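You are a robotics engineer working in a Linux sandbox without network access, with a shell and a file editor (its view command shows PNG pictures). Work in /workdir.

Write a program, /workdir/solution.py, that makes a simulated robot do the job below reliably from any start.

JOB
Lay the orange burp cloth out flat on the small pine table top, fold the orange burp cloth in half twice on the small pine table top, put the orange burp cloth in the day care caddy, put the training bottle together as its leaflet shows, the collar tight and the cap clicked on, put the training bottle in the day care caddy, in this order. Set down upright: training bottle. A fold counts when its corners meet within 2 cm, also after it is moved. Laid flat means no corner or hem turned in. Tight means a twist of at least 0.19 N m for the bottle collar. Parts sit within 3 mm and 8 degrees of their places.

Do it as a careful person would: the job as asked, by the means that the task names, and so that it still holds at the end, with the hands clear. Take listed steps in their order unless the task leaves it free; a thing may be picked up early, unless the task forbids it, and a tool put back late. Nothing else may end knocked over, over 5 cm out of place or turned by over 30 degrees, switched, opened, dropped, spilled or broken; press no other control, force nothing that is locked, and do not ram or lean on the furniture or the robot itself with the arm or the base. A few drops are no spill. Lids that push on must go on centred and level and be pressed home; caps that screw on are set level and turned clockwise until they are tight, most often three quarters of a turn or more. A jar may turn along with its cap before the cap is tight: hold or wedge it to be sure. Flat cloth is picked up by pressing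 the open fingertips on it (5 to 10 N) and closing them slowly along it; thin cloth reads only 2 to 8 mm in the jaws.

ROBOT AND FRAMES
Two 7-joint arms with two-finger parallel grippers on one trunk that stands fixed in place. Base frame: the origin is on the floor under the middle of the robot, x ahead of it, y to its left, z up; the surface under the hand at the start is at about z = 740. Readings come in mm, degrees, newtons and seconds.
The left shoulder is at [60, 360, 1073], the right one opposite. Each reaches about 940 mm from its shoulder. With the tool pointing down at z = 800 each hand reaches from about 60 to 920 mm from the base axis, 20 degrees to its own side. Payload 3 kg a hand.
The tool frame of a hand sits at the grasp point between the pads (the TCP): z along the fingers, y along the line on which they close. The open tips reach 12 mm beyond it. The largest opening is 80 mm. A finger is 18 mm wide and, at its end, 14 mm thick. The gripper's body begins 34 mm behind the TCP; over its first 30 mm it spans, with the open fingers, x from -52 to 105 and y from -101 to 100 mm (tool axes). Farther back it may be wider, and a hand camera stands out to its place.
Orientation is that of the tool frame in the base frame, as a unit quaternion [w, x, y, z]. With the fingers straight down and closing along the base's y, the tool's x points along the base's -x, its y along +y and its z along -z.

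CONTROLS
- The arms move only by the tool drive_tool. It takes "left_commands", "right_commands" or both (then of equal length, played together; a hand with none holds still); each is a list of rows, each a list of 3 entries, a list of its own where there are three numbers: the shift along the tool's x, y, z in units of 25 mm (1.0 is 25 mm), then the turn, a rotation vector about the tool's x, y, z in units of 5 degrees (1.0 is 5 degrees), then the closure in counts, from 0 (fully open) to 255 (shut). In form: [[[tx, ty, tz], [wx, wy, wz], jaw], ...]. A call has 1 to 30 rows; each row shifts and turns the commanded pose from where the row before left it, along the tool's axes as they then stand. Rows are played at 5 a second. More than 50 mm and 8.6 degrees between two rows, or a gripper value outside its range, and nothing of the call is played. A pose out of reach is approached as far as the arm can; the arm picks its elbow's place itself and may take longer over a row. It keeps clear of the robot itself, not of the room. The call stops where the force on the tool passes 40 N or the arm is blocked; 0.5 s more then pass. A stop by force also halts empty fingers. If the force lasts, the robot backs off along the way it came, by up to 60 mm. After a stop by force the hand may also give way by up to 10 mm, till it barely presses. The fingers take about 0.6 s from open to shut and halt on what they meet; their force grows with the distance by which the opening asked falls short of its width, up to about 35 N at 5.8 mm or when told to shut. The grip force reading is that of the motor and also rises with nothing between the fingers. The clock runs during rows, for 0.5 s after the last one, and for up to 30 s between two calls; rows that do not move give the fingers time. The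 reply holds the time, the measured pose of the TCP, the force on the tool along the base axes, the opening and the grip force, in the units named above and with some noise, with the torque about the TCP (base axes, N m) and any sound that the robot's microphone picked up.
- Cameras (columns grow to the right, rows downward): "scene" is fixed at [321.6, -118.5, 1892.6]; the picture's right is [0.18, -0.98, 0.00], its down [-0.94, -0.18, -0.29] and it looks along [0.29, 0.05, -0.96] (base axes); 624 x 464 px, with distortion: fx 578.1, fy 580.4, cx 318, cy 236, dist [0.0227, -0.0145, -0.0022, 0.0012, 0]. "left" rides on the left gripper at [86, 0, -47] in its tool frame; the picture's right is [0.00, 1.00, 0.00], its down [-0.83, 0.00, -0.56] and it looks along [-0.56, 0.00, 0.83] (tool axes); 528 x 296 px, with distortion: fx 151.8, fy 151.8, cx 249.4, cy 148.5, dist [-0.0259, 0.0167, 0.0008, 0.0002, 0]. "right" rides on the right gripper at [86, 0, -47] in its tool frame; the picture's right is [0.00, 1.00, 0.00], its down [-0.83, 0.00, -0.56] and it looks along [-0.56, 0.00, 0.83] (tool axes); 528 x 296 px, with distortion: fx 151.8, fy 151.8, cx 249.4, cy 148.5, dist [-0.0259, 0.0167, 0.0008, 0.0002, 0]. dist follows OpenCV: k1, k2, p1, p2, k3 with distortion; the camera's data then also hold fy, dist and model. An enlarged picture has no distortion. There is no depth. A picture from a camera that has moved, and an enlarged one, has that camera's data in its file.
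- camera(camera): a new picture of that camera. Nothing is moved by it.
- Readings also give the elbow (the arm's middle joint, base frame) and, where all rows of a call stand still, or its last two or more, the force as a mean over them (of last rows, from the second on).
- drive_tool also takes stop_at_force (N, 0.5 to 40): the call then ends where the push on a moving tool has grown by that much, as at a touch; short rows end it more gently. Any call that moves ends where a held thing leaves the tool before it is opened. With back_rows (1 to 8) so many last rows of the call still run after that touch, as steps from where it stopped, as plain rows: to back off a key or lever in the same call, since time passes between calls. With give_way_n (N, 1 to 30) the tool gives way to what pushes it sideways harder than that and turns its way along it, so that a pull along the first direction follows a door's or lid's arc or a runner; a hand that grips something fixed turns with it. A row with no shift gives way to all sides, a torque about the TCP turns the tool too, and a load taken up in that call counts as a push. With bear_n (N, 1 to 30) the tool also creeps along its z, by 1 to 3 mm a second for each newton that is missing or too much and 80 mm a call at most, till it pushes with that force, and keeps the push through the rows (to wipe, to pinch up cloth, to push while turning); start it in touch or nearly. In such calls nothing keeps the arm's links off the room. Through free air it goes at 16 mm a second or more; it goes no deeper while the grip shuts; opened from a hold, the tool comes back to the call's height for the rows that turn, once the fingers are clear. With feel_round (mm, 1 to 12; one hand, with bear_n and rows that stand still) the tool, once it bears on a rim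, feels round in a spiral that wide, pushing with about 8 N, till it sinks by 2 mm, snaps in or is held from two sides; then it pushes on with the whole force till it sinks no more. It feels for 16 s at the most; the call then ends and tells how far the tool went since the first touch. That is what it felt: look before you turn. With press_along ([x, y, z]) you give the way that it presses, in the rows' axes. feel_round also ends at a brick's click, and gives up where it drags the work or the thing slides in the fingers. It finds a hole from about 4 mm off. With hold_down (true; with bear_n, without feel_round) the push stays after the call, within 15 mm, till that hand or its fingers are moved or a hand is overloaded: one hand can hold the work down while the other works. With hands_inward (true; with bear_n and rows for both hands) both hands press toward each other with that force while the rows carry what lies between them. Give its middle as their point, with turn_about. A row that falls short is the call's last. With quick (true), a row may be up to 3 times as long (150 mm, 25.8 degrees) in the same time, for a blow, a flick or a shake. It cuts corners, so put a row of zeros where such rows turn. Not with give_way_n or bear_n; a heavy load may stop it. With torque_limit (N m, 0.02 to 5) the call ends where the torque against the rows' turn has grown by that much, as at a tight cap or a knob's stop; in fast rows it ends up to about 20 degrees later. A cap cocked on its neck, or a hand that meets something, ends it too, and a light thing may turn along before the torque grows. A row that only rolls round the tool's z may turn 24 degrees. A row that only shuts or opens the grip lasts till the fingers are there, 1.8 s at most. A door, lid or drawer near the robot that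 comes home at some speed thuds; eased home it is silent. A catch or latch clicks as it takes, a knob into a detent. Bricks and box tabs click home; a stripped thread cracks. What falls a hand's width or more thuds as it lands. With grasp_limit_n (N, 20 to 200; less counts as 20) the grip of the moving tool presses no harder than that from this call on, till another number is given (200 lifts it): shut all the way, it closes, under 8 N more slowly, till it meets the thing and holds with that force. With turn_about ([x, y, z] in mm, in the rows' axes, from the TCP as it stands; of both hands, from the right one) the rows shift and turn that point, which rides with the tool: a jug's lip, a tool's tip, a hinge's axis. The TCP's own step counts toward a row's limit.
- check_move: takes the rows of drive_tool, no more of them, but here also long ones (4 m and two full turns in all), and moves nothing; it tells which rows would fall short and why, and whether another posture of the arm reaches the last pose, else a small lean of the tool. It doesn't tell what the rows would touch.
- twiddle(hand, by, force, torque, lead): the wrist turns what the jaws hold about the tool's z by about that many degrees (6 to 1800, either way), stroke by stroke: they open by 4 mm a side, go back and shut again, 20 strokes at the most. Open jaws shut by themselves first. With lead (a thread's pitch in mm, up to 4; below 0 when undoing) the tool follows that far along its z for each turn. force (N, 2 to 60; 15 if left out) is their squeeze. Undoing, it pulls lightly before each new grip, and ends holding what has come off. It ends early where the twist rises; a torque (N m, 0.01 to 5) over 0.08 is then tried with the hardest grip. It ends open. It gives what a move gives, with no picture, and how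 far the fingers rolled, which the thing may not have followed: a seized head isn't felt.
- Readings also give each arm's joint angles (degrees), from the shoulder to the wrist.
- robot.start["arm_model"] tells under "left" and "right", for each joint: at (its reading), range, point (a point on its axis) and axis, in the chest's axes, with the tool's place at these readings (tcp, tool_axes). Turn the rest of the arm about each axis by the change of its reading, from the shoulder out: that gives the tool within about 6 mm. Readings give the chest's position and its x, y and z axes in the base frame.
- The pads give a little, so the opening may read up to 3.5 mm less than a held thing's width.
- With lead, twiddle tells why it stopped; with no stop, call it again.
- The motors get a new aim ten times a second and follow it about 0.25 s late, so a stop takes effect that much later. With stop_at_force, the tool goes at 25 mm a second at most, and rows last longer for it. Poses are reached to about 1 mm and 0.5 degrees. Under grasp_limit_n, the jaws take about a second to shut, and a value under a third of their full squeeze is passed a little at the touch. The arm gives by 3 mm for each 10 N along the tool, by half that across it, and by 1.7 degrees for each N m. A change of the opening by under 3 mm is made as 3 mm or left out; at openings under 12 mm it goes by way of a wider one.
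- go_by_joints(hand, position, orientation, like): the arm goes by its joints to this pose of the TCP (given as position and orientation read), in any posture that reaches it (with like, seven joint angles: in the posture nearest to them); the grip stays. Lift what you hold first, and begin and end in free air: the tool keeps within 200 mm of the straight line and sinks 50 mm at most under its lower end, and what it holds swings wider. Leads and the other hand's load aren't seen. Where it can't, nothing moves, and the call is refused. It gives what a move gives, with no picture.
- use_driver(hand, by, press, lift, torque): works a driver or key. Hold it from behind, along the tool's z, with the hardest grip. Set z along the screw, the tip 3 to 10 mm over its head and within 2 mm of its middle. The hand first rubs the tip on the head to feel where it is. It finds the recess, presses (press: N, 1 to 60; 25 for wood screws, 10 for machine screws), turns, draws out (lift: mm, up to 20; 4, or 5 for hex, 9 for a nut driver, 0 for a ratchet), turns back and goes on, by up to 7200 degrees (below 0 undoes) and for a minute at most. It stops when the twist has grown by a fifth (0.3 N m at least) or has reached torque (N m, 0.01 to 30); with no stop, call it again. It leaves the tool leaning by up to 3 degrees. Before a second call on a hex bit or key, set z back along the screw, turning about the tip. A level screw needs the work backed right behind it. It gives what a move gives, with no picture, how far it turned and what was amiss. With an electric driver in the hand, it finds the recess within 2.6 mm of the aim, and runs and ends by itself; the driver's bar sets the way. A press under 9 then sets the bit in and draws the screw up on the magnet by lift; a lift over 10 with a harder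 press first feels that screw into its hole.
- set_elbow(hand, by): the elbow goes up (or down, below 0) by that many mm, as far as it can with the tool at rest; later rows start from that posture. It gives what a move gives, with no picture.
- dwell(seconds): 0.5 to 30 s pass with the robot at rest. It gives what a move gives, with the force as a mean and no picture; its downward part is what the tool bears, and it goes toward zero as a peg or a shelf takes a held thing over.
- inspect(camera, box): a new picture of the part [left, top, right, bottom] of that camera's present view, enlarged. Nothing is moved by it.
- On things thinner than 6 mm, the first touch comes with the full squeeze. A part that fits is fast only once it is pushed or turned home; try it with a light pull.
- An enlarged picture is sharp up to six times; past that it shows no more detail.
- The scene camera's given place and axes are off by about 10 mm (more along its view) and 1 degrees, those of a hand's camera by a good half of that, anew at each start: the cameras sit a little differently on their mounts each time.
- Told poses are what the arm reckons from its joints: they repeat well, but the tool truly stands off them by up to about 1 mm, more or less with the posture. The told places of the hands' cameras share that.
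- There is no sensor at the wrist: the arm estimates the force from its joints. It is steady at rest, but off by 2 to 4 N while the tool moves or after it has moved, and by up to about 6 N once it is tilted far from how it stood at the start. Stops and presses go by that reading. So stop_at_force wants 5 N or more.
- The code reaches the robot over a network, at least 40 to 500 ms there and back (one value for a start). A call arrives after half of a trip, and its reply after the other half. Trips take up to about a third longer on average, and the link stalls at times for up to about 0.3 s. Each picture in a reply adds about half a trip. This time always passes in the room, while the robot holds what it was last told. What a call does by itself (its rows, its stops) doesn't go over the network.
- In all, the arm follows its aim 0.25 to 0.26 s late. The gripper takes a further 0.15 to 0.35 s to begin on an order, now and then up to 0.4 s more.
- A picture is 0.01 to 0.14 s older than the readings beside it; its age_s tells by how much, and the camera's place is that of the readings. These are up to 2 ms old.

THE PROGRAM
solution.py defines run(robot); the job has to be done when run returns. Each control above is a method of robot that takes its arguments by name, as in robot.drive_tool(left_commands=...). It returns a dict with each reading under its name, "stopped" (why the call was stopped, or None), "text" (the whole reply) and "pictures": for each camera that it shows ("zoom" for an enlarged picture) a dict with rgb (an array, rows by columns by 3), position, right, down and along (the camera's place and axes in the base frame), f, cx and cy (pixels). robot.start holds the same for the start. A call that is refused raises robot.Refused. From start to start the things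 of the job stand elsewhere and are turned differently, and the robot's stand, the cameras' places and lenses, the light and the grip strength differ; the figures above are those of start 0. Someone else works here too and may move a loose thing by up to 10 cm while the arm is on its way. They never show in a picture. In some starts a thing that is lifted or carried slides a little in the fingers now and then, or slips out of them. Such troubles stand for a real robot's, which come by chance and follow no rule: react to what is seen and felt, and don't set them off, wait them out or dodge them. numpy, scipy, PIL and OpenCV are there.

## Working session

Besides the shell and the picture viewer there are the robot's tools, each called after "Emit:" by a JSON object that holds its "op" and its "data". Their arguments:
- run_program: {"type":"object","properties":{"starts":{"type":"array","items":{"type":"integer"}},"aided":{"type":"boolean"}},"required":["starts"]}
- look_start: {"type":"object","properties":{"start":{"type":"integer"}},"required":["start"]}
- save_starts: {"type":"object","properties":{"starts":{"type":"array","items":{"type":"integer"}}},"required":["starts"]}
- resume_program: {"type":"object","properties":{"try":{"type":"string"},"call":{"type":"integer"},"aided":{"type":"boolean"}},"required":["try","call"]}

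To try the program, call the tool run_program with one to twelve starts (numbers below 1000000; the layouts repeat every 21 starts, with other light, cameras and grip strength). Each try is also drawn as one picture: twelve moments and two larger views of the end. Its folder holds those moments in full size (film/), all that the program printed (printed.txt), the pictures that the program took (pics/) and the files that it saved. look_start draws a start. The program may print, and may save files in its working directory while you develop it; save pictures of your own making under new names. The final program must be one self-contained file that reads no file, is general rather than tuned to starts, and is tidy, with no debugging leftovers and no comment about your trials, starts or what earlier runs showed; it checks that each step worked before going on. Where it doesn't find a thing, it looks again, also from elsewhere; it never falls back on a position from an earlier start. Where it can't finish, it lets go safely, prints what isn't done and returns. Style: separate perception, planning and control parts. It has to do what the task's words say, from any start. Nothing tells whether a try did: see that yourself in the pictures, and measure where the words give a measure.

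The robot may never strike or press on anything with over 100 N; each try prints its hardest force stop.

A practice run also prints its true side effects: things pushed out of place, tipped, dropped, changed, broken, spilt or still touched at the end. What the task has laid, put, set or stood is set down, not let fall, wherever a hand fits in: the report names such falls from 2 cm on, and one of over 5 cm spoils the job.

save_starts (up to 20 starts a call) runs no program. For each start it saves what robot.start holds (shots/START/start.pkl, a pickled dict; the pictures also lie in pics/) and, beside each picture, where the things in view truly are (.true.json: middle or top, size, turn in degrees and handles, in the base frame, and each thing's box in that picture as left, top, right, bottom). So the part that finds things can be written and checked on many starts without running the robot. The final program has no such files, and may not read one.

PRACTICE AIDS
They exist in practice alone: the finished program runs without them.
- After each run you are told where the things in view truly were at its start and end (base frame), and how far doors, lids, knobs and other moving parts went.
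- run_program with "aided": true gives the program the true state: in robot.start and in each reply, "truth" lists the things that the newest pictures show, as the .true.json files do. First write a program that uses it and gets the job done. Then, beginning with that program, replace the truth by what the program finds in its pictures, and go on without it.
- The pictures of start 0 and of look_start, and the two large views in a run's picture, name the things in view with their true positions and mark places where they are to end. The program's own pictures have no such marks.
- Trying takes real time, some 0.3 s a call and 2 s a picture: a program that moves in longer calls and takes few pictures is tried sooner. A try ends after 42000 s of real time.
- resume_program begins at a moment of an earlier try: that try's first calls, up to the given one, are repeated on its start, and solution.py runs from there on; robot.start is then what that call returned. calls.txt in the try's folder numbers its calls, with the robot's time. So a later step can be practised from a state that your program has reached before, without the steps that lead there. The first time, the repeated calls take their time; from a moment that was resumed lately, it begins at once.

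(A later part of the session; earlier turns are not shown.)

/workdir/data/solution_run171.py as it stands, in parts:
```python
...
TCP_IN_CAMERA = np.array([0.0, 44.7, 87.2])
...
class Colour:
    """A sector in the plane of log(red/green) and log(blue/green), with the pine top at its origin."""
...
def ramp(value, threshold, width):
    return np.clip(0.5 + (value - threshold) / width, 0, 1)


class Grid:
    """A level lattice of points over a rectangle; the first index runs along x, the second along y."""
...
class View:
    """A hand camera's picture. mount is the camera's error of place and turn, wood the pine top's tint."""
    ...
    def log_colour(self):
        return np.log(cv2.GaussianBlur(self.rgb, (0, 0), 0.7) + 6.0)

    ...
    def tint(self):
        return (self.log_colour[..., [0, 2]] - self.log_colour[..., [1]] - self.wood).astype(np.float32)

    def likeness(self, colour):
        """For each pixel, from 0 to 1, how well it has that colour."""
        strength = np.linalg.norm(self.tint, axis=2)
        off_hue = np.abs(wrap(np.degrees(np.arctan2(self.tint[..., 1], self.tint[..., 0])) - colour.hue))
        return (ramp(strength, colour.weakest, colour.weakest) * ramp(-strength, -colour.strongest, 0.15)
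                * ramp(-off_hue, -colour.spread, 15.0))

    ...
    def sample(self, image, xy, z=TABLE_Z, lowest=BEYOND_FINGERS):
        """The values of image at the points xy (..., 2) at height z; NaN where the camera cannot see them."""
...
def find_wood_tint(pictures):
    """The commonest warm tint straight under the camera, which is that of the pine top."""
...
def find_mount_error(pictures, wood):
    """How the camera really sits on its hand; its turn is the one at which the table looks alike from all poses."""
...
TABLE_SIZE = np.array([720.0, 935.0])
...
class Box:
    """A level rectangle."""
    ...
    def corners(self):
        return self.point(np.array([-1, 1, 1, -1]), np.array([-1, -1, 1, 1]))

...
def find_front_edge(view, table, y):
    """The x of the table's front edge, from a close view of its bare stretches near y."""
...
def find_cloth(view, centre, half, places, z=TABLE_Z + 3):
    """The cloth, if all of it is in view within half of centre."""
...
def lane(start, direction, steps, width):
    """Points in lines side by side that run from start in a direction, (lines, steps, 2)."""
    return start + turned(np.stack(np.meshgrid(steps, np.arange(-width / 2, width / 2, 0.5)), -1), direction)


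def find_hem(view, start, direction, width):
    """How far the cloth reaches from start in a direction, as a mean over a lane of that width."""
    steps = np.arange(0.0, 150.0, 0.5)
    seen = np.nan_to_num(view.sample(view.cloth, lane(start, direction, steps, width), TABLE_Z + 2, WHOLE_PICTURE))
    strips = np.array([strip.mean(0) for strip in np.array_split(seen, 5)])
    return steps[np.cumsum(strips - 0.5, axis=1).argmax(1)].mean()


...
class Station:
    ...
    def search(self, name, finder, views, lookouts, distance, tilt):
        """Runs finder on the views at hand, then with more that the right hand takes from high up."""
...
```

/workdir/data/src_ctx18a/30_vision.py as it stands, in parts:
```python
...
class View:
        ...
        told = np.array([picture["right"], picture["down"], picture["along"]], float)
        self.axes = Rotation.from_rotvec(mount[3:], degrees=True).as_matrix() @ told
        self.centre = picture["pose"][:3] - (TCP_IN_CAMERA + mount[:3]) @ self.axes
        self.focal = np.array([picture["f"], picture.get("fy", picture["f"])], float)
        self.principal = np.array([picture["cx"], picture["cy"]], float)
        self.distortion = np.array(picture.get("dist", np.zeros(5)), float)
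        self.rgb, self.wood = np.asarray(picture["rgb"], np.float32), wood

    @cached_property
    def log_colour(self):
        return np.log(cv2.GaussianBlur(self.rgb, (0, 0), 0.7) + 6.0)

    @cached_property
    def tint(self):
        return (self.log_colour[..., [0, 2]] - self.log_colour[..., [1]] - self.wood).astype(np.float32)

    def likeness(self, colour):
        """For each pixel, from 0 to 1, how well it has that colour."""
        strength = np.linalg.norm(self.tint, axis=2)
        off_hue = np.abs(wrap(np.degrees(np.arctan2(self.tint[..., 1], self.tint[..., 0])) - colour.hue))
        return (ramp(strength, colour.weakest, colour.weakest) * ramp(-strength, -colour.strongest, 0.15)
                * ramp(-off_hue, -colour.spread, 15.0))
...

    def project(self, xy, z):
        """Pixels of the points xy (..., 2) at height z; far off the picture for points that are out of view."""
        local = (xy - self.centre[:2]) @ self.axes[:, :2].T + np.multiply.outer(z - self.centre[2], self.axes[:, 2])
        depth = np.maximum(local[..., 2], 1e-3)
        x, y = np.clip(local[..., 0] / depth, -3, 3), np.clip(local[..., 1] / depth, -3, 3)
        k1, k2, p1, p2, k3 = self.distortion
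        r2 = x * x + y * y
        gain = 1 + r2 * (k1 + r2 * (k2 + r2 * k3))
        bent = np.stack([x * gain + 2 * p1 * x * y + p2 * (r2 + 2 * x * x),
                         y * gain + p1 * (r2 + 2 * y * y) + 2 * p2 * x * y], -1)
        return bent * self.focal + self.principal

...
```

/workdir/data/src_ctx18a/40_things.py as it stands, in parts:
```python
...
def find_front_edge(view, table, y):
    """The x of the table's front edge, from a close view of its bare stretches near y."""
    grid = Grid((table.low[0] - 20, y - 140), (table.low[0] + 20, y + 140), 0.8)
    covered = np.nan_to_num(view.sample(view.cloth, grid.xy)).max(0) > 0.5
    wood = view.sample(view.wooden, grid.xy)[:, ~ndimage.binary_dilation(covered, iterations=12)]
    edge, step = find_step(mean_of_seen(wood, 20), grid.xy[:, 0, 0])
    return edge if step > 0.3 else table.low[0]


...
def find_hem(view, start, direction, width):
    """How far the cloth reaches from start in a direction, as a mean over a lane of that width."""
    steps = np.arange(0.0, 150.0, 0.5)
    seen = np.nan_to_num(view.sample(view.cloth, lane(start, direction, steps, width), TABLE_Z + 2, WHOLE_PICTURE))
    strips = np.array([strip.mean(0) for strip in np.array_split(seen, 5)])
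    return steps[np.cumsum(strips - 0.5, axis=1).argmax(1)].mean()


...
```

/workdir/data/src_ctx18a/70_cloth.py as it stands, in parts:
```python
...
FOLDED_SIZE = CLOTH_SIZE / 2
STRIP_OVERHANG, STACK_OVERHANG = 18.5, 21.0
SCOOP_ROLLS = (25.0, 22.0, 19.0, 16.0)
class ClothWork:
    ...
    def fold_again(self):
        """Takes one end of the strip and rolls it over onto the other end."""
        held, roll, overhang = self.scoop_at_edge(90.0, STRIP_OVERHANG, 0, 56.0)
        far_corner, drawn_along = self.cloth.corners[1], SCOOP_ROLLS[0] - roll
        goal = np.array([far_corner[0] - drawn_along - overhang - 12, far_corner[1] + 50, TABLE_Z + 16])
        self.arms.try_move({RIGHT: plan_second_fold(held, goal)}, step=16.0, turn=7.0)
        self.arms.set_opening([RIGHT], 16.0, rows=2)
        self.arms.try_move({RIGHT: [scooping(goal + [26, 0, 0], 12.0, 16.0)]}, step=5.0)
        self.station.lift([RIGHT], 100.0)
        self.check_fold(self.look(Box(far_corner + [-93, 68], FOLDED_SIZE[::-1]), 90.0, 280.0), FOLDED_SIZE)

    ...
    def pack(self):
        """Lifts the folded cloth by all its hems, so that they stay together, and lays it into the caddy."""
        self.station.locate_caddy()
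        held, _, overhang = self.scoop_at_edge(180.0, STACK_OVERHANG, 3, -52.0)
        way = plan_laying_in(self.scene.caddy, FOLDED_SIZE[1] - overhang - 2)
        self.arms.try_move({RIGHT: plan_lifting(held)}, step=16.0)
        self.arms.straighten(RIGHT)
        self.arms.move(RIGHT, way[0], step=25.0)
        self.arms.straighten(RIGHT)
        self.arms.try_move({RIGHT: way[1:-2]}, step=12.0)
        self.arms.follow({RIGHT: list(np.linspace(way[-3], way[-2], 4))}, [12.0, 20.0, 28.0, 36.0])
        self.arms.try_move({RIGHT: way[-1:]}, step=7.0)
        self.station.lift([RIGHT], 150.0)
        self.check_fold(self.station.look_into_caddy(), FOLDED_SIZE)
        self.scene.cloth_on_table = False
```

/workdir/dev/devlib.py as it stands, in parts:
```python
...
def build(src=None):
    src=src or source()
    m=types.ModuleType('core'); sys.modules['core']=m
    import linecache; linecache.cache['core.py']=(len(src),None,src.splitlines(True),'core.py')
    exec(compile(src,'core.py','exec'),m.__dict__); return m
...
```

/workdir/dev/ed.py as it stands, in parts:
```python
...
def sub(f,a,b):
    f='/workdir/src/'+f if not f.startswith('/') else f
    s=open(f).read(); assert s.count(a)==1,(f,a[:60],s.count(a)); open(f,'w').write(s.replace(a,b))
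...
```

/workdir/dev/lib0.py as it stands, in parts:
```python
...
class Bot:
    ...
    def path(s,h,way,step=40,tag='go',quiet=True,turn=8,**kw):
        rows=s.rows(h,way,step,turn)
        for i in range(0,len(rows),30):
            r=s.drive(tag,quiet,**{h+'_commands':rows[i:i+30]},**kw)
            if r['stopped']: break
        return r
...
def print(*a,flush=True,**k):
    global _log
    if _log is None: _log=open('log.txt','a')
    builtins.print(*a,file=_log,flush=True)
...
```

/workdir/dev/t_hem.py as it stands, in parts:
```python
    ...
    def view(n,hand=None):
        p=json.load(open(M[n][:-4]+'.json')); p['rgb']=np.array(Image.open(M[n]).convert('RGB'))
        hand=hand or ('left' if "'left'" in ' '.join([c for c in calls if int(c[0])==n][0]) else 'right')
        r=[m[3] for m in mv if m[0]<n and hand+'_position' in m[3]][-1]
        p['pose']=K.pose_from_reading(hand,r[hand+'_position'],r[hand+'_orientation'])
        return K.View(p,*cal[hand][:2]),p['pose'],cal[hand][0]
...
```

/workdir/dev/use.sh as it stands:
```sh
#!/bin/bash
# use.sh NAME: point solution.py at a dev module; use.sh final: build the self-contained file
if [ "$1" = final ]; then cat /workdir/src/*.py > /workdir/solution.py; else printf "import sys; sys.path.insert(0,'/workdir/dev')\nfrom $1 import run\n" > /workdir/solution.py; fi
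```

```bash
cd /workdir/dev; cat t_hem3.py | head -30; cat > t_hem4.py <<'E'
from devlib import *; import cv2
K=build(); globals().update({k:v for k,v in K.__dict__.items() if not k.startswith('__')})
def load(f):
    j=json.load(open(f[:-4]+'.json')); j['rgb']=cv2.imread(f)[...,::-1]
    A=np.array([j['right'],j['down'],j['along']]); j['pose']=np.r_[np.array(j['position'])+TCP_IN_CAMERA@A,0,0,0]; return j
def files(d): return sorted(glob.glob(d+'/pics/*.png'),key=lambda f:int(os.path.basename(f).split('_')[0]))[3:]
def cal(d):
    P=[load(f) for f in files(d) if f.endswith('right.png')][:4]; w=find_wood_tint(P); return find_mount_error(P,w),w
if __name__=='__main__':
    d='/workdir/runs/172_start318'; c=cal(d); print(c); ims=[]
    for n in (271,290,310,329,349,368,387,406):
        v=View(load(d+'/pics/%d_zoom.png'%n),*c); t=Box(np.array([710.,-133]),TABLE_SIZE); y=v.centre[1]
        fr=find_front_edge(v,t,y); print(n,fr,find_hem(v,np.array([fr+60,y]),180.,100.)-60)
        ims.append(np.hstack([v.rgb[...,::-1],np.dstack([v.cloth*255]*3)]))
    cv2.imwrite('/workdir/view/a.png',np.vstack(ims[1:3]))
E
python t_hem4.py
```

```text
import sys; sys.path.insert(0,'/workdir/dev')
from t_hem import *
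def new(v,start,direction,width):
    steps=np.arange(30.0,150.0)
    pts=start+K.turned(np.stack(np.meshgrid(steps,np.arange(-width/2,width/2,.5)),-1),direction)
    red=np.clip(v.tint[...,0]+.38*v.tint[...,1],-.03,.17)
    return K.find_step(-K.mean_of_seen(v.sample(red,pts,742,2.0),width/2,axis=0),steps)
for d in sorted(glob.glob('/workdir/runs/*')):
    run=d.split('/')[-1]
    if run<'100' or not os.path.exists(d+'/state_cleared.pk'): continue
    try: V=load(run)
    except Exception as e: print(run,e); continue
    o=[];e=[]
    for l in open(d+'/steps.log'):
        m=re.match(r'(\d+) find_hem \[ *(\S+) +(\S+) *\] (\S+) (\S+) -> (\S+)',l)
        if not m: continue
        n=int(m[1]); v,P,_=V(n,'right' if m[5]=='100.00' else None)
        r,s=new(v,np.array([float(m[2]),float(m[3])]),float(m[4]),float(m[5]))
        (e if m[5]=='100.00' else o).append('%.0f%+.1f(%d)'%(float(m[6]),r-float(m[6]),100*s))
    print(run,*o,'|',*e)
(array([ 2.9,  1.7,  3.1,  0.4, -0.1, -0.5]), array([ 0.2, -0.4], dtype=float32))
271 350.2040867889161 14.5
290 349.8885371191757 30.200000000000003
310 350.7481932326867 32.0
329 349.7864643673076 -4.600000000000001
349 349.94195240683314 27.799999999999997
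368 349.5325136298844 26.200000000000003
387 351.04143737949147 31.700000000000003
406 350.16153609341006 -7.600000000000001[ WARN:0@2.892] global loadsave.cpp:1063 imwrite_ Unsupported depth image for selected encoder is fallbacked to CV_8U.
```

View /workdir/view/a.png

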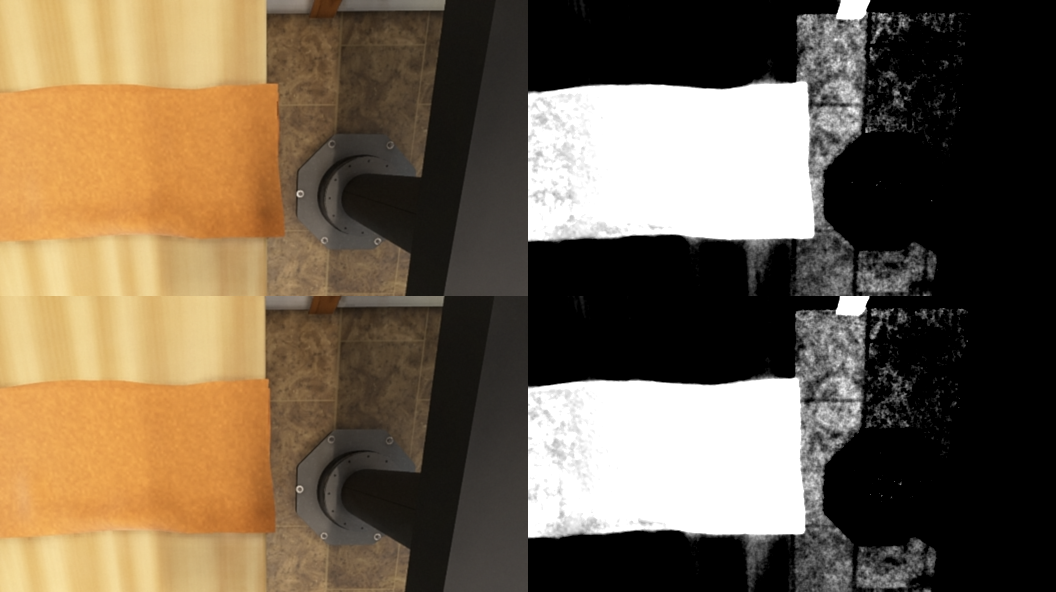

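```bash
cd /workdir/dev; cat > t_hem5.py <<'E'
from t_hem4 import *; import re, layouts
from multiprocessing import Pool
FR={s:layouts.load(s)['small pine table top']['top'][0]-360 for s in range(21)}
def one(d):
    try:
        s=int(re.search(r'start(\d+)',d)[1]); F=files(d)
        if not any(f.endswith('004_right.png') for f in F): return []
        Z=[f for f in F if f.endswith('zoom.png') and (j:=json.load(open(f[:-4]+'.json'))) and abs(j['position'][2]-970)<8 and j['right'][0]<-.98 and abs(j['position'][0]-max(FR[s%21],270))<12]
        if not Z: return []
        c=cal(d); return [(f,c,FR[s%21]) for f in Z]
    except Exception as e: return []
if __name__=='__main__':
    D=[d for d in sorted(glob.glob('/workdir/runs/*_start*')) if d.split('/')[-1]>='090']
    R=sum(Pool(2).map(one,D),[]); pickle.dump(R,open('/workdir/data/hems.pk','wb')); print(len(R),len({r[0].split('/')[3] for r in R}))
E
time OMP_NUM_THREADS=1 python t_hem5.py
cat > t_hem6.py <<'E'
from t_hem4 import *
R=pickle.load(open('/workdir/data/hems.pk','rb')); S={k:[] for k in('cloth','edge','wood','floor')}
for f,c,fr in R:
    v=View(load(f),*c); y=v.centre[1]
    im=np.dstack([np.exp(v.log_colour[...,0]),v.redness,v.tint[...,1],v.tint[...,0]-v.tint[...,1],v.cloth])
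    def m(x0,x1,y0,y1): return np.nanmedian(v.sample(im,Grid((fr+x0,y+y0),(fr+x1,y+y1),1.).xy,742,2.).reshape(-1,5),0)
    S['cloth'].append(m(30,60,-40,40)); S['edge'].append(m(2,12,-40,40)); S['wood'].append(m(10,60,90,110)); S['floor'].append(max([m(-30,-10,-115,-90),m(-30,-10,90,115)],key=lambda a:a[4]))
np.set_printoptions(precision=2)
for k,a in S.items(): print(k); print(np.nanpercentile(a,[0,1,10,50,90,99,100],axis=0).T)
print('diff');print(np.nanpercentile(np.array(S['cloth'])-S['floor'],[0,1,10,50,90,99,100],axis=0).T)
print('diff wood');print(np.nanpercentile(np.array(S['cloth'])-S['wood'],[0,1,10,50,90,99,100],axis=0).T)
E
python t_hem6.py 2>&1 | grep -v Warn
```

```text
337 83
cloth
[[112.2  118.59 142.43 169.13 195.94 216.8  221.44]
 [  0.11   0.11   0.13   0.15   0.16   0.17   0.18]
 [ -0.36  -0.35  -0.33  -0.31  -0.3   -0.28  -0.28]
 [  0.52   0.53   0.55   0.58   0.61   0.62   0.63]
 [  1.     1.     1.     1.     1.     1.     1.  ]]
edge
[[ 91.01  96.88 121.07 141.34 171.63 191.1  210.79]
 [  0.04   0.13   0.14   0.17   0.18   0.19   0.19]
 [ -0.37  -0.37  -0.35  -0.32  -0.29  -0.26  -0.01]
 [  0.06   0.53   0.56   0.61   0.65   0.67   0.68]
 [  0.09   1.     1.     1.     1.     1.     1.  ]]
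wood
[[103.12 107.26 130.93 155.44 183.77 200.3  216.89]
 [ -0.02  -0.02  -0.01  -0.01   0.01   0.02   0.1 ]
 [ -0.07  -0.04  -0.02  -0.     0.02   0.03   0.03]
 [ -0.05  -0.05  -0.04  -0.     0.04   0.05   0.17]
 [  0.     0.     0.     0.     0.     0.01   0.6 ]]
floor
[[ 43.41  48.19  64.16  83.92 120.36 154.43 163.2 ]
 [ -0.03  -0.03  -0.01   0.05   0.06   0.09   0.09]
 [ -0.01  -0.01   0.01   0.05   0.27   0.38   0.38]
 [ -0.55  -0.55  -0.4   -0.01   0.05   0.1    0.1 ]
 [  0.     0.     0.     0.     0.02   0.45   0.49]]
diff
[[ 30.85  31.9   52.72  86.05  97.13 107.29 119.06]
 [  0.03   0.03   0.07   0.1    0.16   0.19   0.2 ]
 [ -0.69  -0.68  -0.6   -0.36  -0.33  -0.3   -0.29]
 [  0.47   0.47   0.52   0.59   0.99   1.14   1.15]
 [  0.51   0.55   0.98   1.     1.     1.     1.  ]]
diff wood
[[-5.79 -3.57  0.82 13.5  21.35 27.1  36.39]
 [ 0.05  0.1   0.12  0.15  0.17  0.19  0.19]
 [-0.35 -0.35 -0.33 -0.32 -0.3  -0.28 -0.27]
 [ 0.43  0.52  0.55  0.58  0.61  0.64  0.65]
 [ 0.4   0.99  1.    1.    1.    1.    1.  ]]
real	0m52.219s
user	1m0.088s
sys	0m3.731s
```

```bash
cd /workdir/dev; cat > t_hem7.py <<'E'
from t_hem4 import *
R=pickle.load(open('/workdir/data/hems.pk','rb'))
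def new(v,start,th):
    steps=np.arange(0,150,.5); im=ramp(v.tint[...,0]-v.tint[...,1],th,.2)
    seen=np.nan_to_num(v.sample(im,lane(start,180.,steps,100.),742,2.)); st=np.array([s.mean(0) for s in np.array_split(seen,5)])
    return steps[np.cumsum(st-.5,1).argmax(1)].mean()
def new2(v,start,w):
    steps=np.arange(0,150,.5); im=v.likeness(Colour(-50,25,w))
    seen=np.nan_to_num(v.sample(im,lane(start,180.,steps,100.),742,2.)); st=np.array([s.mean(0) for s in np.array_split(seen,5)])
    return steps[np.cumsum(st-.5,1).argmax(1)].mean()
D=[]
for f,c,fr in R:
    v=View(load(f),*c); s=np.array([fr+60,v.centre[1]]); o=find_hem(v,s,180.,100.)
    d=[new(v,s,.3)-o,new(v,s,.36)-o,new2(v,s,.2)-o,new2(v,s,.25)-o]; D.append(d)
    if abs(d[2])>1.2: print(f[14:],round(o-60,1),np.array(d))
np.set_printoptions(precision=2); print(np.percentile(D,[1,10,50,90,99],axis=0).T)
d='/workdir/runs/172_start318'; c=cal(d)
for n in (268,286,306,325,345,364,384,402,422):
    v=View(load(d+'/pics/%d_zoom.png'%n),*c); cl=find_cloth(v,np.array([520,-112.]),np.array([235,115.]),{}); print(n,cl and (cl.box,cl.corners[:,0]))
E
python t_hem7.py 2>&1 | grep -v Warn
```

```text
131_start252/pics/233_zoom.png 7.7 [-1.8 -2.4 -2.  -2.4]
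131_start252/pics/254_zoom.png 10.1 [-1.6 -2.  -1.7 -2.2]
131_start252/pics/274_zoom.png 12.5 [-1.8 -2.3 -1.9 -2.3]
131_start252/pics/323_zoom.png 21.6 [-2.  -2.4 -2.2 -2.6]
131_start253/pics/261_zoom.png 11.9 [-1.4 -1.7 -1.4 -1.8]
131_start253/pics/308_zoom.png 22.4 [-1.3 -1.8 -1.3 -1.8]
131_start255/pics/270_zoom.png 3.9 [-1.3 -1.5 -1.3 -1.5]
131_start255/pics/289_zoom.png 14.5 [-1.4 -1.9 -1.3 -1.8]
131_start255/pics/338_zoom.png 26.6 [-1.8 -2.5 -2.1 -2.7]
131_start255/pics/357_zoom.png 23.6 [-1.6 -2.1 -1.7 -2.1]
131_start255/pics/375_zoom.png 23.1 [-1.6 -2.2 -1.8 -2.2]
131_start256/pics/315_zoom.png 19.9 [-1.4 -1.9 -1.3 -1.9]
131_start256/pics/334_zoom.png 19.3 [-1.2 -1.6 -1.2 -1.6]
131_start257/pics/231_zoom.png 2.0 [-1.6 -2.  -1.6 -1.9]
131_start257/pics/251_zoom.png 14.6 [-1.6 -2.3 -1.8 -2.3]
131_start257/pics/303_zoom.png 22.9 [-1.9 -2.3 -2.2 -2.4]
131_start257/pics/322_zoom.png 21.8 [-1.8 -2.2 -2.1 -2.4]
131_start258/pics/213_zoom.png 9.1 [-1.4 -1.9 -1.6 -1.9]
131_start258/pics/232_zoom.png 12.7 [-1.2 -1.7 -1.4 -1.7]
131_start258/pics/282_zoom.png 22.6 [-1.5 -2.  -1.7 -2. ]
131_start258/pics/300_zoom.png 22.4 [-1.4 -1.8 -1.6 -2. ]
131_start259/pics/230_zoom.png 4.2 [-1.6 -1.9 -1.9 -2.1]
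131_start259/pics/249_zoom.png 11.2 [-1.5 -2.  -1.9 -2.2]
131_start259/pics/298_zoom.png 24.1 [-2.1 -2.7 -2.3 -2.7]
131_start259/pics/317_zoom.png 20.0 [-1.9 -2.4 -2.  -2.5]
131_start260/pics/228_zoom.png 11.0 [-1.5 -1.8 -1.5 -1.9]
131_start260/pics/248_zoom.png 11.5 [-1.4 -1.8 -1.4 -1.8]
131_start260/pics/295_zoom.png 20.2 [-1.3 -1.7 -1.5 -1.9]
131_start260/pics/316_zoom.png 20.2 [-1.2 -1.4 -1.4 -1.6]
131_start261/pics/269_zoom.png 11.7 [-1.3 -1.7 -1.3 -1.7]
131_start262/pics/240_zoom.png 5.5 [-2.2 -2.5 -2.3 -2.6]
131_start262/pics/259_zoom.png 13.0 [-2.1 -2.7 -2.4 -2.8]
131_start262/pics/312_zoom.png 16.9 [-1.6 -1.9 -1.8 -2.3]
131_start262/pics/330_zoom.png 18.6 [-1.6 -1.8 -1.8 -2.1]
131_start263/pics/214_zoom.png 5.7 [-1.7 -2.3 -1.9 -2.3]
131_start263/pics/234_zoom.png 14.2 [-1.9 -2.3 -2.3 -2.4]
131_start263/pics/288_zoom.png 18.9 [-1.3 -2.  -1.3 -2.4]
142_start252/pics/232_zoom.png 7.3 [-1.9 -2.3 -2.1 -2.4]
142_start252/pics/252_zoom.png 10.9 [-1.7 -2.1 -1.8 -2.2]
142_start252/pics/272_zoom.png 12.0 [-1.6 -2.1 -1.8 -2.1]
142_start252/pics/320_zoom.png 22.1 [-2.1 -2.6 -2.4 -2.8]
142_start252/pics/339_zoom.png 22.9 [-2.2 -2.7 -2.6 -2.9]
142_start252/pics/358_zoom.png 22.3 [-1.9 -2.3 -2.3 -2.4]
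142_start263/pics/244_zoom.png 3.7 [-1.7 -2.  -1.8 -2. ]
142_start263/pics/264_zoom.png 12.7 [-1.7 -2.1 -1.9 -2.5]
142_start263/pics/316_zoom.png 17.7 [-1.7 -2.1 -2.2 -2.8]
142_start264/pics/265_zoom.png 4.6 [-1.3 -1.7 -1.4 -1.7]
142_start264/pics/284_zoom.png 10.3 [-1.3 -1.8 -1.5 -1.7]
142_start264/pics/305_zoom.png 12.9 [-1.6 -2.  -1.7 -2.1]
142_start264/pics/353_zoom.png 20.8 [-1.8 -2.3 -2.  -2.3]
142_start265/pics/272_zoom.png 5.2 [-1.4 -1.7 -1.4 -1.7]
142_start265/pics/291_zoom.png 10.1 [-1.1 -1.7 -1.5 -1.9]
142_start265/pics/311_zoom.png 12.7 [-1.1 -1.7 -1.4 -1.7]
142_start265/pics/359_zoom.png 19.4 [-1.5 -2.1 -1.7 -2.1]
142_start267/pics/247_zoom.png 8.7 [-1.4 -1.8 -1.5 -1.8]
142_start267/pics/267_zoom.png 12.3 [-1.2 -1.6 -1.3 -1.6]
142_start267/pics/314_zoom.png 20.3 [-1.5 -2.  -1.5 -2. ]
142_start268/pics/260_zoom.png 8.0 [-2.1 -2.4 -2.5 -2.5]
142_start268/pics/280_zoom.png 11.1 [-1.7 -2.1 -2.1 -2.1]
142_start268/pics/328_zoom.png 20.1 [-2.  -2.4 -2.4 -2.6]
142_start268/pics/346_zoom.png 20.3 [-2.  -2.5 -2.5 -2.7]
142_start269/pics/300_zoom.png 18.8 [-1.2 -1.9 -1.3 -1.9]
142_start270/pics/305_zoom.png 2.4 [-1.3 -1.8 -1.7 -1.8]
142_start270/pics/324_zoom.png 11.1 [-1.6 -2.  -1.7 -2.1]
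142_start270/pics/376_zoom.png 15.6 [-1.2 -1.7 -1.7 -1.9]
142_start270/pics/394_zoom.png 18.2 [-0.9 -1.1 -1.2 -1.4]
142_start271/pics/226_zoom.png 7.2 [-1.4 -1.7 -1.5 -1.8]
142_start271/pics/246_zoom.png 11.5 [-1.  -1.4 -1.2 -1.5]
142_start271/pics/295_zoom.png 25.3 [-1.3 -1.8 -1.6 -1.8]
142_start271/pics/314_zoom.png 22.0 [-1.4 -1.8 -1.7 -2. ]
142_start272/pics/215_zoom.png 11.6 [-1.8 -2.3 -2.1 -2.4]
142_start272/pics/235_zoom.png 13.4 [-1.9 -2.4 -2.  -2.4]
142_start272/pics/286_zoom.png 19.7 [-1.5 -2.1 -1.8 -2. ]
142_start272/pics/305_zoom.png 20.3 [-1.8 -2.3 -2.2 -2.4]
142_start273/pics/252_zoom.png 12.0 [-1.3 -1.9 -1.4 -1.9]
142_start273/pics/303_zoom.png 22.7 [-1.8 -2.3 -1.8 -2.3]
142_start273/pics/322_zoom.png 20.7 [-1.3 -1.9 -1.3 -1.8]
156_start263/pics/187_zoom.png 7.4 [-1.8 -2.3 -2.  -2.3]
156_start263/pics/206_zoom.png 17.0 [-1.7 -2.  -1.9 -2.6]
156_start263/pics/260_zoom.png 17.7 [-1.3 -2.7 -1.5 -2.1]
156_start264/pics/266_zoom.png 12.5 [-1.3 -1.7 -1.5 -1.8]
156_start264/pics/286_zoom.png 16.8 [-1.3 -1.8 -1.6 -1.8]
156_start264/pics/335_zoom.png 17.0 [-1.4 -1.8 -1.6 -1.9]
156_start265/pics/246_zoom.png 10.9 [-1.5 -1.8 -1.7 -2.1]
156_start265/pics/266_zoom.png 16.9 [-1.3 -1.7 -1.6 -1.9]
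156_start265/pics/313_zoom.png 15.7 [-1.1 -1.5 -1.2 -1.5]
156_start265/pics/331_zoom.png 20.0 [-1.3 -1.7 -1.5 -1.7]
156_start266/pics/274_zoom.png 12.3 [-1.4 -1.7 -1.5 -1.7]
156_start266/pics/294_zoom.png 15.1 [-1.7 -2.  -1.7 -2. ]
156_start266/pics/343_zoom.png 14.8 [-1.8 -2.3 -1.8 -2.3]
156_start266/pics/361_zoom.png 18.0 [-1.7 -2.2 -1.8 -2.2]
156_start267/pics/247_zoom.png 12.6 [-1.1 -1.6 -1.3 -1.6]
156_start267/pics/267_zoom.png 16.1 [-1.3 -1.7 -1.3 -1.7]
156_start267/pics/334_zoom.png 18.8 [-1.2 -1.5 -1.3 -1.5]
156_start269/pics/231_zoom.png 11.7 [-1.1 -1.6 -1.2 -1.6]
156_start274/pics/236_zoom.png 11.7 [-1.2 -1.6 -1.2 -1.7]
156_start274/pics/257_zoom.png 20.3 [-1.6 -2.2 -1.5 -2.1]
156_start274/pics/304_zoom.png 23.0 [-1.8 -2.2 -2.  -2.2]
156_start275/pics/333_zoom.png 15.7 [-1.3 -1.4 -1.3 -1.5]
156_start275/pics/353_zoom.png 17.4 [-0.9 -1.3 -1.2 -1.4]
156_start276/pics/272_zoom.png 6.3 [-1.4 -1.7 -1.4 -1.7]
156_start276/pics/291_zoom.png 15.4 [-1.3 -1.9 -1.4 -1.9]
156_start276/pics/311_zoom.png 17.0 [-1.7 -2.2 -1.5 -2. ]
156_start276/pics/359_zoom.png 16.1 [-1.4 -1.7 -1.5 -1.7]
156_start276/pics/377_zoom.png 20.1 [-1.6 -2.1 -1.6 -2.1]
156_start277/pics/245_zoom.png 12.7 [-2.1 -2.9 -2.  -2.9]
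156_start277/pics/285_zoom.png 17.4 [-1.7 -2.2 -1.4 -2.1]
156_start277/pics/331_zoom.png 17.7 [-1.3 -1.5 -1.4 -1.5]
156_start277/pics/350_zoom.png 19.3 [-1.5 -2.  -1.5 -2. ]
156_start278/pics/214_zoom.png 9.5 [-1.9 -2.5 -1.9 -2.5]
156_start278/pics/234_zoom.png 15.6 [-1.8 -2.4 -1.8 -2.4]
156_start278/pics/287_zoom.png 17.6 [-1.3 -2.2 -1.5 -2.3]
156_start279/pics/216_zoom.png 16.1 [-1.6 -2.1 -1.6 -2.1]
156_start279/pics/235_zoom.png 16.1 [-2.  -2.7 -2.  -2.6]
156_start279/pics/256_zoom.png 17.1 [-2.2 -3.1 -2.3 -3. ]
156_start279/pics/304_zoom.png 16.8 [-1.6 -1.9 -1.8 -1.9]
156_start279/pics/322_zoom.png 19.9 [-1.4 -1.8 -1.6 -1.8]
163_start278/pics/217_zoom.png 7.2 [-1.8 -2.2 -1.8 -2.3]
163_start278/pics/236_zoom.png 15.0 [-1.6 -2.2 -1.7 -2.3]
163_start278/pics/289_zoom.png 16.2 [-1.7 -2.3 -1.9 -2.4]
163_start278/pics/307_zoom.png 20.4 [-1.4 -1.7 -1.5 -2. ]
163_start280/pics/228_zoom.png 9.7 [-1.8 -2.2 -1.9 -2.2]
163_start280/pics/247_zoom.png 15.3 [-1.8 -2.2 -1.8 -2.2]
163_start280/pics/268_zoom.png 16.5 [-1.3 -1.8 -1.4 -1.8]
163_start280/pics/316_zoom.png 18.9 [-1.7 -2.1 -2.  -2.1]
163_start280/pics/334_zoom.png 20.0 [-1.7 -1.9 -1.8 -2.2]
163_start281/pics/309_zoom.png 20.4 [-1.  -1.5 -1.2 -1.4]
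163_start283/pics/368_zoom.png 7.3 [-1.9 -2.3 -2.1 -2.4]
163_start283/pics/387_zoom.png 16.1 [-1.3 -2.6 -2.5 -2.9]
163_start283/pics/439_zoom.png 17.9 [-1.4 -2.2 -2.9 -3.1]
163_start283/pics/457_zoom.png 19.5 [-1.5 -2.7 -2.8 -3.1]
163_start284/pics/213_zoom.png 4.8 [-1.7 -2.3 -1.8 -2.3]
163_start284/pics/233_zoom.png 19.3 [-1.8 -2.7 -2.  -2.3]
163_start284/pics/287_zoom.png 19.3 [-1.3 -1.9 -1.8 -2.3]
163_start285/pics/264_zoom.png 9.5 [-1.6 -2.1 -1.6 -2.1]
163_start285/pics/283_zoom.png 16.4 [-1.6 -2.2 -1.8 -2.1]
163_start285/pics/332_zoom.png 19.1 [-1.6 -2.  -1.8 -2. ]
163_start286/pics/455_zoom.png 6.8 [-1.1 -1.5 -1.3 -1.5]
163_start286/pics/474_zoom.png 15.6 [-1.1 -1.5 -1.3 -1.5]
163_start286/pics/540_zoom.png 25.8 [-1.1 -1.6 -1.3 -1.7]
163_start286/pics/559_zoom.png 25.8 [-1.2 -1.6 -1.2 -1.7]
163_start286/pics/577_zoom.png 25.7 [-1.3 -1.7 -1.4 -1.8]
163_start286/pics/595_zoom.png 24.4 [-1.1 -1.5 -1.2 -1.6]
163_start287/pics/276_zoom.png 10.8 [-2.3 -2.7 -2.3 -2.6]
163_start287/pics/298_zoom.png 14.3 [-1.6 -2.  -1.6 -2. ]
163_start287/pics/317_zoom.png 17.3 [-2.4 -2.8 -2.5 -2.9]
163_start287/pics/365_zoom.png 20.4 [-2.3 -2.7 -2.3 -2.8]
163_start287/pics/383_zoom.png 20.4 [-2.4 -2.8 -2.6 -2.8]
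163_start289/pics/233_zoom.png 12.4 [-2.  -2.4 -2.1 -2.4]
163_start289/pics/253_zoom.png 14.8 [-1.8 -2.3 -1.8 -2.2]
163_start289/pics/301_zoom.png 18.6 [-1.7 -2.2 -1.8 -2.2]
163_start289/pics/319_zoom.png 21.1 [-1.9 -2.2 -2.1 -2.3]
163_start290/pics/233_zoom.png 9.3 [-1.3 -1.7 -1.4 -1.7]
163_start290/pics/253_zoom.png 15.9 [-1.5 -1.9 -1.6 -1.8]
163_start290/pics/321_zoom.png 19.5 [-1.2 -1.7 -1.2 -1.7]
163_start290/pics/339_zoom.png 21.3 [-1.5 -1.8 -1.5 -1.8]
168_start291/pics/270_zoom.png 8.5 [-1.7 -2.2 -2.  -2.2]
168_start291/pics/290_zoom.png 16.2 [-1.4 -2.3 -1.9 -2.3]
168_start291/pics/342_zoom.png 17.7 [-1.3 -1.8 -1.7 -2.1]
168_start291/pics/360_zoom.png 18.6 [-1.3 -1.5 -1.7 -1.9]
168_start292/pics/228_zoom.png 12.2 [-1.3 -1.7 -1.3 -1.7]
168_start292/pics/248_zoom.png 16.2 [-1.3 -1.9 -1.4 -1.8]
168_start292/pics/296_zoom.png 15.5 [-1.3 -1.8 -1.4 -1.8]
168_start292/pics/314_zoom.png 17.8 [-1.3 -1.7 -1.6 -1.8]
168_start292/pics/334_zoom.png 19.9 [-1.7 -1.9 -1.8 -2. ]
168_start293/pics/211_zoom.png 16.0 [-1.6 -2.  -1.7 -2.1]
168_start293/pics/260_zoom.png 17.0 [-1.7 -2.  -1.9 -2.2]
168_start293/pics/278_zoom.png 20.3 [-1.6 -1.8 -1.8 -2.3]
168_start294/pics/231_zoom.png 9.2 [-1.6 -2.2 -1.8 -2.2]
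168_start294/pics/251_zoom.png 16.9 [-1.7 -2.1 -1.7 -2.2]
168_start294/pics/299_zoom.png 22.6 [-1.8 -2.2 -1.8 -2.3]
168_start294/pics/318_zoom.png 21.6 [-1.7 -2.2 -1.8 -2.2]
168_start295/pics/279_zoom.png 10.8 [-1.2 -1.7 -1.6 -1.7]
168_start295/pics/298_zoom.png 16.3 [-1.2 -1.4 -1.2 -1.4]
168_start296/pics/310_zoom.png 17.4 [-1.1 -1.4 -1.3 -1.5]
168_start296/pics/330_zoom.png 19.5 [-1.3 -1.7 -1.2 -1.7]
168_start297/pics/267_zoom.png 9.3 [-1.2 -1.6 -1.2 -1.6]
168_start297/pics/334_zoom.png 20.3 [-1.2 -1.6 -1.4 -1.6]
168_start298/pics/268_zoom.png 15.8 [-1.3 -1.9 -1.5 -1.9]
168_start298/pics/288_zoom.png 16.3 [-1.4 -2.2 -1.8 -2.6]
168_start298/pics/334_zoom.png 19.8 [-1.  -1.3 -1.2 -1.5]
168_start299/pics/217_zoom.png 5.7 [-1.6 -2.2 -1.7 -2.1]
168_start299/pics/237_zoom.png 19.1 [-1.3 -2.7 -1.4 -2.7]
168_start299/pics/290_zoom.png 19.6 [-1.2 -1.4 -1.6 -2.4]
168_start300/pics/267_zoom.png 11.9 [-1.2 -1.5 -1.5 -1.6]
168_start300/pics/286_zoom.png 15.6 [-1.3 -1.7 -1.4 -1.7]
168_start300/pics/336_zoom.png 18.9 [-1.5 -1.5 -1.5 -1.5]
168_start304/pics/240_zoom.png 7.5 [-1.5 -1.8 -1.6 -1.9]
168_start304/pics/260_zoom.png 16.6 [-1.7 -2.3 -1.9 -2.4]
168_start304/pics/279_zoom.png 17.2 [-1.3 -2.2 -1.7 -2.2]
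168_start304/pics/331_zoom.png 22.0 [-1.4 -2.4 -1.6 -2.5]
168_start305/pics/241_zoom.png 6.1 [-1.4 -1.8 -1.5 -1.8]
168_start305/pics/261_zoom.png 14.8 [-1.4 -2.1 -1.4 -2.1]
171_start306/pics/266_zoom.png 12.9 [-1.6 -2.1 -1.7 -2.1]
171_start306/pics/287_zoom.png 16.6 [-1.7 -2.1 -1.7 -2.2]
171_start306/pics/306_zoom.png 17.4 [-1.5 -1.9 -1.6 -2. ]
171_start306/pics/354_zoom.png 18.7 [-1.6 -1.9 -1.8 -2. ]
171_start306/pics/372_zoom.png 21.5 [-1.4 -1.8 -1.7 -1.8]
171_start307/pics/276_zoom.png 9.8 [-1.1 -1.5 -1.2 -1.5]
171_start307/pics/295_zoom.png 15.9 [-1.1 -1.6 -1.2 -1.6]
171_start307/pics/342_zoom.png 17.9 [-1.3 -1.8 -1.5 -1.8]
171_start307/pics/361_zoom.png 18.4 [-1.3 -1.8 -1.3 -1.8]
171_start308/pics/263_zoom.png 5.7 [-1.4 -1.9 -1.5 -1.9]
171_start308/pics/283_zoom.png 17.1 [-1.6 -2.3 -1.6 -2.2]
171_start308/pics/331_zoom.png 24.2 [-1.7 -2.2 -1.7 -2.2]
171_start308/pics/349_zoom.png 22.0 [-1.4 -1.9 -1.4 -1.9]
171_start309/pics/274_zoom.png 10.9 [-1.4 -1.9 -1.5 -1.9]
171_start309/pics/294_zoom.png 16.4 [-1.3 -1.8 -1.4 -1.8]
171_start309/pics/342_zoom.png 19.4 [-1.4 -1.6 -1.6 -1.8]
171_start310/pics/260_zoom.png 12.4 [-1.5 -1.9 -1.6 -1.9]
171_start310/pics/281_zoom.png 19.0 [-1.5 -1.9 -1.5 -1.9]
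171_start310/pics/329_zoom.png 25.7 [-1.5 -2.1 -1.7 -2.1]
171_start310/pics/348_zoom.png 24.5 [-1.8 -2.2 -1.8 -2.2]
171_start311/pics/235_zoom.png 10.9 [-1.3 -1.7 -1.3 -1.9]
171_start311/pics/256_zoom.png 15.8 [-1.5 -2.2 -1.5 -2.2]
171_start311/pics/303_zoom.png 15.7 [-1.6 -2.1 -1.7 -2.1]
171_start311/pics/321_zoom.png 19.0 [-1.6 -2.1 -1.7 -2.2]
171_start312/pics/347_zoom.png 5.5 [-1.8 -2.3 -2.  -2.3]
171_start312/pics/366_zoom.png 16.0 [-1.5 -2.  -1.8 -2. ]
171_start312/pics/418_zoom.png 20.4 [-1.2 -1.7 -1.8 -2. ]
171_start313/pics/299_zoom.png 6.1 [-1.1 -1.5 -1.3 -1.6]
171_start313/pics/339_zoom.png 17.6 [-1.2 -1.7 -1.3 -1.6]
171_start313/pics/387_zoom.png 21.3 [-1.5 -1.9 -1.7 -1.9]
171_start314/pics/212_zoom.png 2.4 [-1.2 -1.7 -1.3 -1.7]
171_start314/pics/281_zoom.png 16.0 [-1.3 -1.6 -1.5 -1.7]
171_start314/pics/299_zoom.png 20.1 [-1.4 -1.6 -1.5 -1.7]
171_start315/pics/237_zoom.png 11.8 [-1.7 -2.1 -1.7 -2. ]
171_start315/pics/256_zoom.png 14.6 [-1.9 -2.6 -2.  -2.5]
171_start315/pics/277_zoom.png 15.4 [-2.1 -2.8 -2.2 -2.7]
171_start315/pics/325_zoom.png 20.1 [-1.7 -2.1 -2.  -2.2]
172_start318/pics/271_zoom.png 14.2 [-4.5 -4.8 -4.6 -4.9]
172_start318/pics/290_zoom.png 30.3 [-17.3 -17.8 -17.6 -17.8]
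172_start318/pics/310_zoom.png 31.3 [-25.4 -25.8 -25.5 -25.9]
172_start318/pics/349_zoom.png 27.9 [-14.1 -14.4 -14.2 -14.4]
172_start318/pics/368_zoom.png 26.7 [-18.6 -19.2 -18.9 -19.2]
172_start318/pics/387_zoom.png 30.5 [-27.7 -28.2 -27.9 -28.2]
172_start319/pics/313_zoom.png 19.5 [-1.3 -1.6 -1.2 -1.6]
172_start320/pics/267_zoom.png 10.3 [-2.1 -2.6 -2.3 -2.7]
172_start320/pics/287_zoom.png 15.8 [-2.  -2.6 -2.1 -2.6]
172_start320/pics/339_zoom.png 16.5 [-2.  -2.5 -2.1 -2.6]
172_start320/pics/357_zoom.png 19.9 [-1.2 -1.8 -1.7 -2.3]
172_start321/pics/234_zoom.png 16.0 [-1.7 -2.2 -1.7 -2.2]
172_start321/pics/255_zoom.png 16.7 [-2.1 -3.1 -2.4 -3.2]
172_start321/pics/274_zoom.png 17.2 [-3.  -4.  -3.2 -4. ]
172_start321/pics/323_zoom.png 17.6 [-1.3 -1.8 -1.4 -1.8]
172_start321/pics/341_zoom.png 19.0 [-1.7 -2.  -1.7 -2. ]
172_start321/pics/359_zoom.png 20.5 [-1.6 -2.1 -1.6 -2.1]
172_start322/pics/230_zoom.png 9.6 [-1.7 -2.1 -2.  -2.2]
172_start322/pics/249_zoom.png 12.8 [-1.3 -1.8 -1.6 -2. ]
172_start322/pics/270_zoom.png 16.7 [-1.8 -2.2 -1.8 -2.2]
172_start322/pics/318_zoom.png 18.8 [-1.5 -1.7 -1.7 -2. ]
172_start325/pics/240_zoom.png 10.1 [-1.8 -2.2 -1.8 -2.2]
172_start325/pics/259_zoom.png 15.6 [-1.2 -1.9 -1.6 -2.1]
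172_start325/pics/332_zoom.png 19.2 [-1.3 -1.6 -1.5 -1.8]
172_start326/pics/220_zoom.png 12.3 [-1.5 -2.1 -1.8 -2.3]
172_start326/pics/239_zoom.png 17.0 [-1.4 -1.8 -1.5 -2.5]
172_start326/pics/292_zoom.png 22.8 [-1.9 -2.3 -2.5 -2.6]
172_start327/pics/290_zoom.png 14.5 [-1.6 -2.1 -1.6 -2. ]
172_start327/pics/309_zoom.png 15.0 [-1.5 -2.  -1.5 -2. ]
172_start327/pics/357_zoom.png 18.2 [-1.4 -1.9 -1.6 -1.9]
172_start327/pics/375_zoom.png 21.5 [-1.5 -1.8 -1.5 -1.8]
172_start328/pics/305_zoom.png 7.9 [-1.2 -1.6 -1.2 -1.6]
172_start328/pics/371_zoom.png 18.1 [-1.5 -1.8 -1.5 -1.9]
172_start328/pics/389_zoom.png 19.2 [-1.4 -1.7 -1.6 -1.7]
172_start329/pics/235_zoom.png 8.6 [-4.1 -4.7 -4.1 -4.7]
172_start329/pics/255_zoom.png 14.2 [-1.2 -1.5 -1.2 -1.5]
172_start329/pics/275_zoom.png 16.3 [-1.3 -1.5 -1.5 -1.6]
172_start329/pics/323_zoom.png 22.7 [-1.4 -1.8 -1.6 -1.9]
[[-16.15  -1.9   -1.4   -1.    -0.64]
 [-16.58  -2.44  -1.8   -1.4   -1.04]
 [-16.38  -2.14  -1.5   -1.    -0.6 ]
 [-16.58  -2.6   -1.9   -1.4   -1.04]]
268 (Box(centre=array([ 520.5, -110. ]), size=array([389., 146.]), yaw=0.0), array([344., 710., 714., 326.]))
286 (Box(centre=array([ 517.5, -109.5]), size=array([389., 147.]), yaw=0.0), array([342., 707., 710., 323.]))
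306 (Box(centre=array([ 524.53, -110.62]), size=array([389.03, 145.23]), yaw=0.8951737284660339), array([347., 714., 718., 329.]))
325 (Box(centre=array([ 535.78, -110.63]), size=array([389.1 , 144.87]), yaw=1.123302698135376), array([359., 725., 728., 340.]))
345 (Box(centre=array([ 517.85, -110.19]), size=array([391.  , 143.83]), yaw=0.3063916563987732), array([340., 706., 712., 322.]))
364 (Box(centre=array([ 522.76, -108.31]), size=array([390.02, 145.67]), yaw=-0.2122039794921875), array([346., 711., 718., 328.]))
384 (Box(centre=array([ 528. , -108.5]), size=array([390., 145.]), yaw=0.0), array([350., 716., 722., 333.]))
402 (Box(centre=array([ 540.43, -108.88]), size=array([388.99, 146.32]), yaw=0.8069294095039368), array([364., 729., 731., 345.]))
422 (Box(centre=array([ 515.24, -112.32]), size=array([389.02, 145.65]), yaw=-0.2301025390625), array([338., 705., 710., 321.]))
```

```bash
cd /workdir/dev; cat > /tmp/e.py <<'E'
from ed import *
sub('30_vision.py','''    def project(self, xy, z):''','''    @cached_property
    def orange(self):
        """For each pixel, from 0 to 1, whether it has the cloth's full colour, which the brown floor falls short of."""
        return ramp(self.tint[..., 0] - self.tint[..., 1], 0.28, 0.2)

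    def project(self, xy, z):''')
sub('40_things.py','covered = np.nan_to_num(view.sample(view.cloth, grid.xy))','covered = np.nan_to_num(view.sample(view.orange, grid.xy))')
sub('40_things.py','view.sample(view.cloth, lane(start','view.sample(view.orange, lane(start')
sub('70_cloth.py','= 18.5, 21.0','= 17.3, 19.8')
sub('70_cloth.py','- overhang - 12,','- overhang - 13,')
sub('70_cloth.py','- overhang - 2)','- overhang - 3)')
E
PYTHONPATH=. python /tmp/e.py; awk 'length>120' ../src/*.py
cat > t_hem8.py <<'E'
from t_hem4 import *
R=pickle.load(open('/workdir/data/hems.pk','rb')); E=[]; C={}
for f,c,fr in R:
    v=View(load(f),*c); E.append(find_front_edge(v,Box(np.array([fr+365,-80.]),TABLE_SIZE),v.centre[1])-fr); C[f.split('/pics')[0]]=(c,fr)
np.set_printoptions(precision=2); print('edge',np.percentile(E,[0,1,10,50,90,99,100]))
out=[]
for d,(c,fr) in C.items():
    for f in files(d):
        if f.endswith('left.png'): continue
        j=json.load(open(f[:-4]+'.json'))
        if j['position'][2]<1000 or j['position'][1]>100 or int(os.path.basename(f).split('_')[0])<50: continue
        v=View(load(f),*c); g=Grid((fr-70,-330),(fr-8,100),2.); a=np.nan_to_num(v.sample(v.cloth*(1-ndimage.maximum_filter(v.orange,7)),g.xy))
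        out.append((ndimage.uniform_filter(a,8).max(),f[14:]))
out.sort(reverse=True); print(len(out),[(round(float(a),2),b) for a,b in out[:14]])
E
python t_hem8.py 2>&1 | grep -v Warn
```

```text
edge [-2.66 -2.28 -1.17 -0.19  0.62  1.17  1.4 ]
1671 [(0.76, '156_start279/pics/231_zoom.png'), (0.68, '156_start279/pics/251_zoom.png'), (0.59, '163_start289/pics/541_zoom.png'), (0.56, '172_start321/pics/230_zoom.png'), (0.53, '171_start315/pics/252_zoom.png'), (0.51, '171_start315/pics/273_zoom.png'), (0.5, '142_start264/pics/702_zoom.png'), (0.49, '156_start264/pics/583_zoom.png'), (0.44, '168_start298/pics/265_zoom.png'), (0.41, '131_start252/pics/653_zoom.png'), (0.41, '131_start258/pics/525_zoom.png'), (0.4, '142_start264/pics/327_right.png'), (0.4, '172_start318/pics/106_right.png'), (0.4, '168_start298/pics/283_zoom.png')]
```

```bash
cd /workdir; dev/use.sh final; python -c "import ast;ast.parse(open('solution.py').read())"; rm -rf data/src_ctx18b; cp -r src data/src_ctx18b
```

```text
(no output)
```

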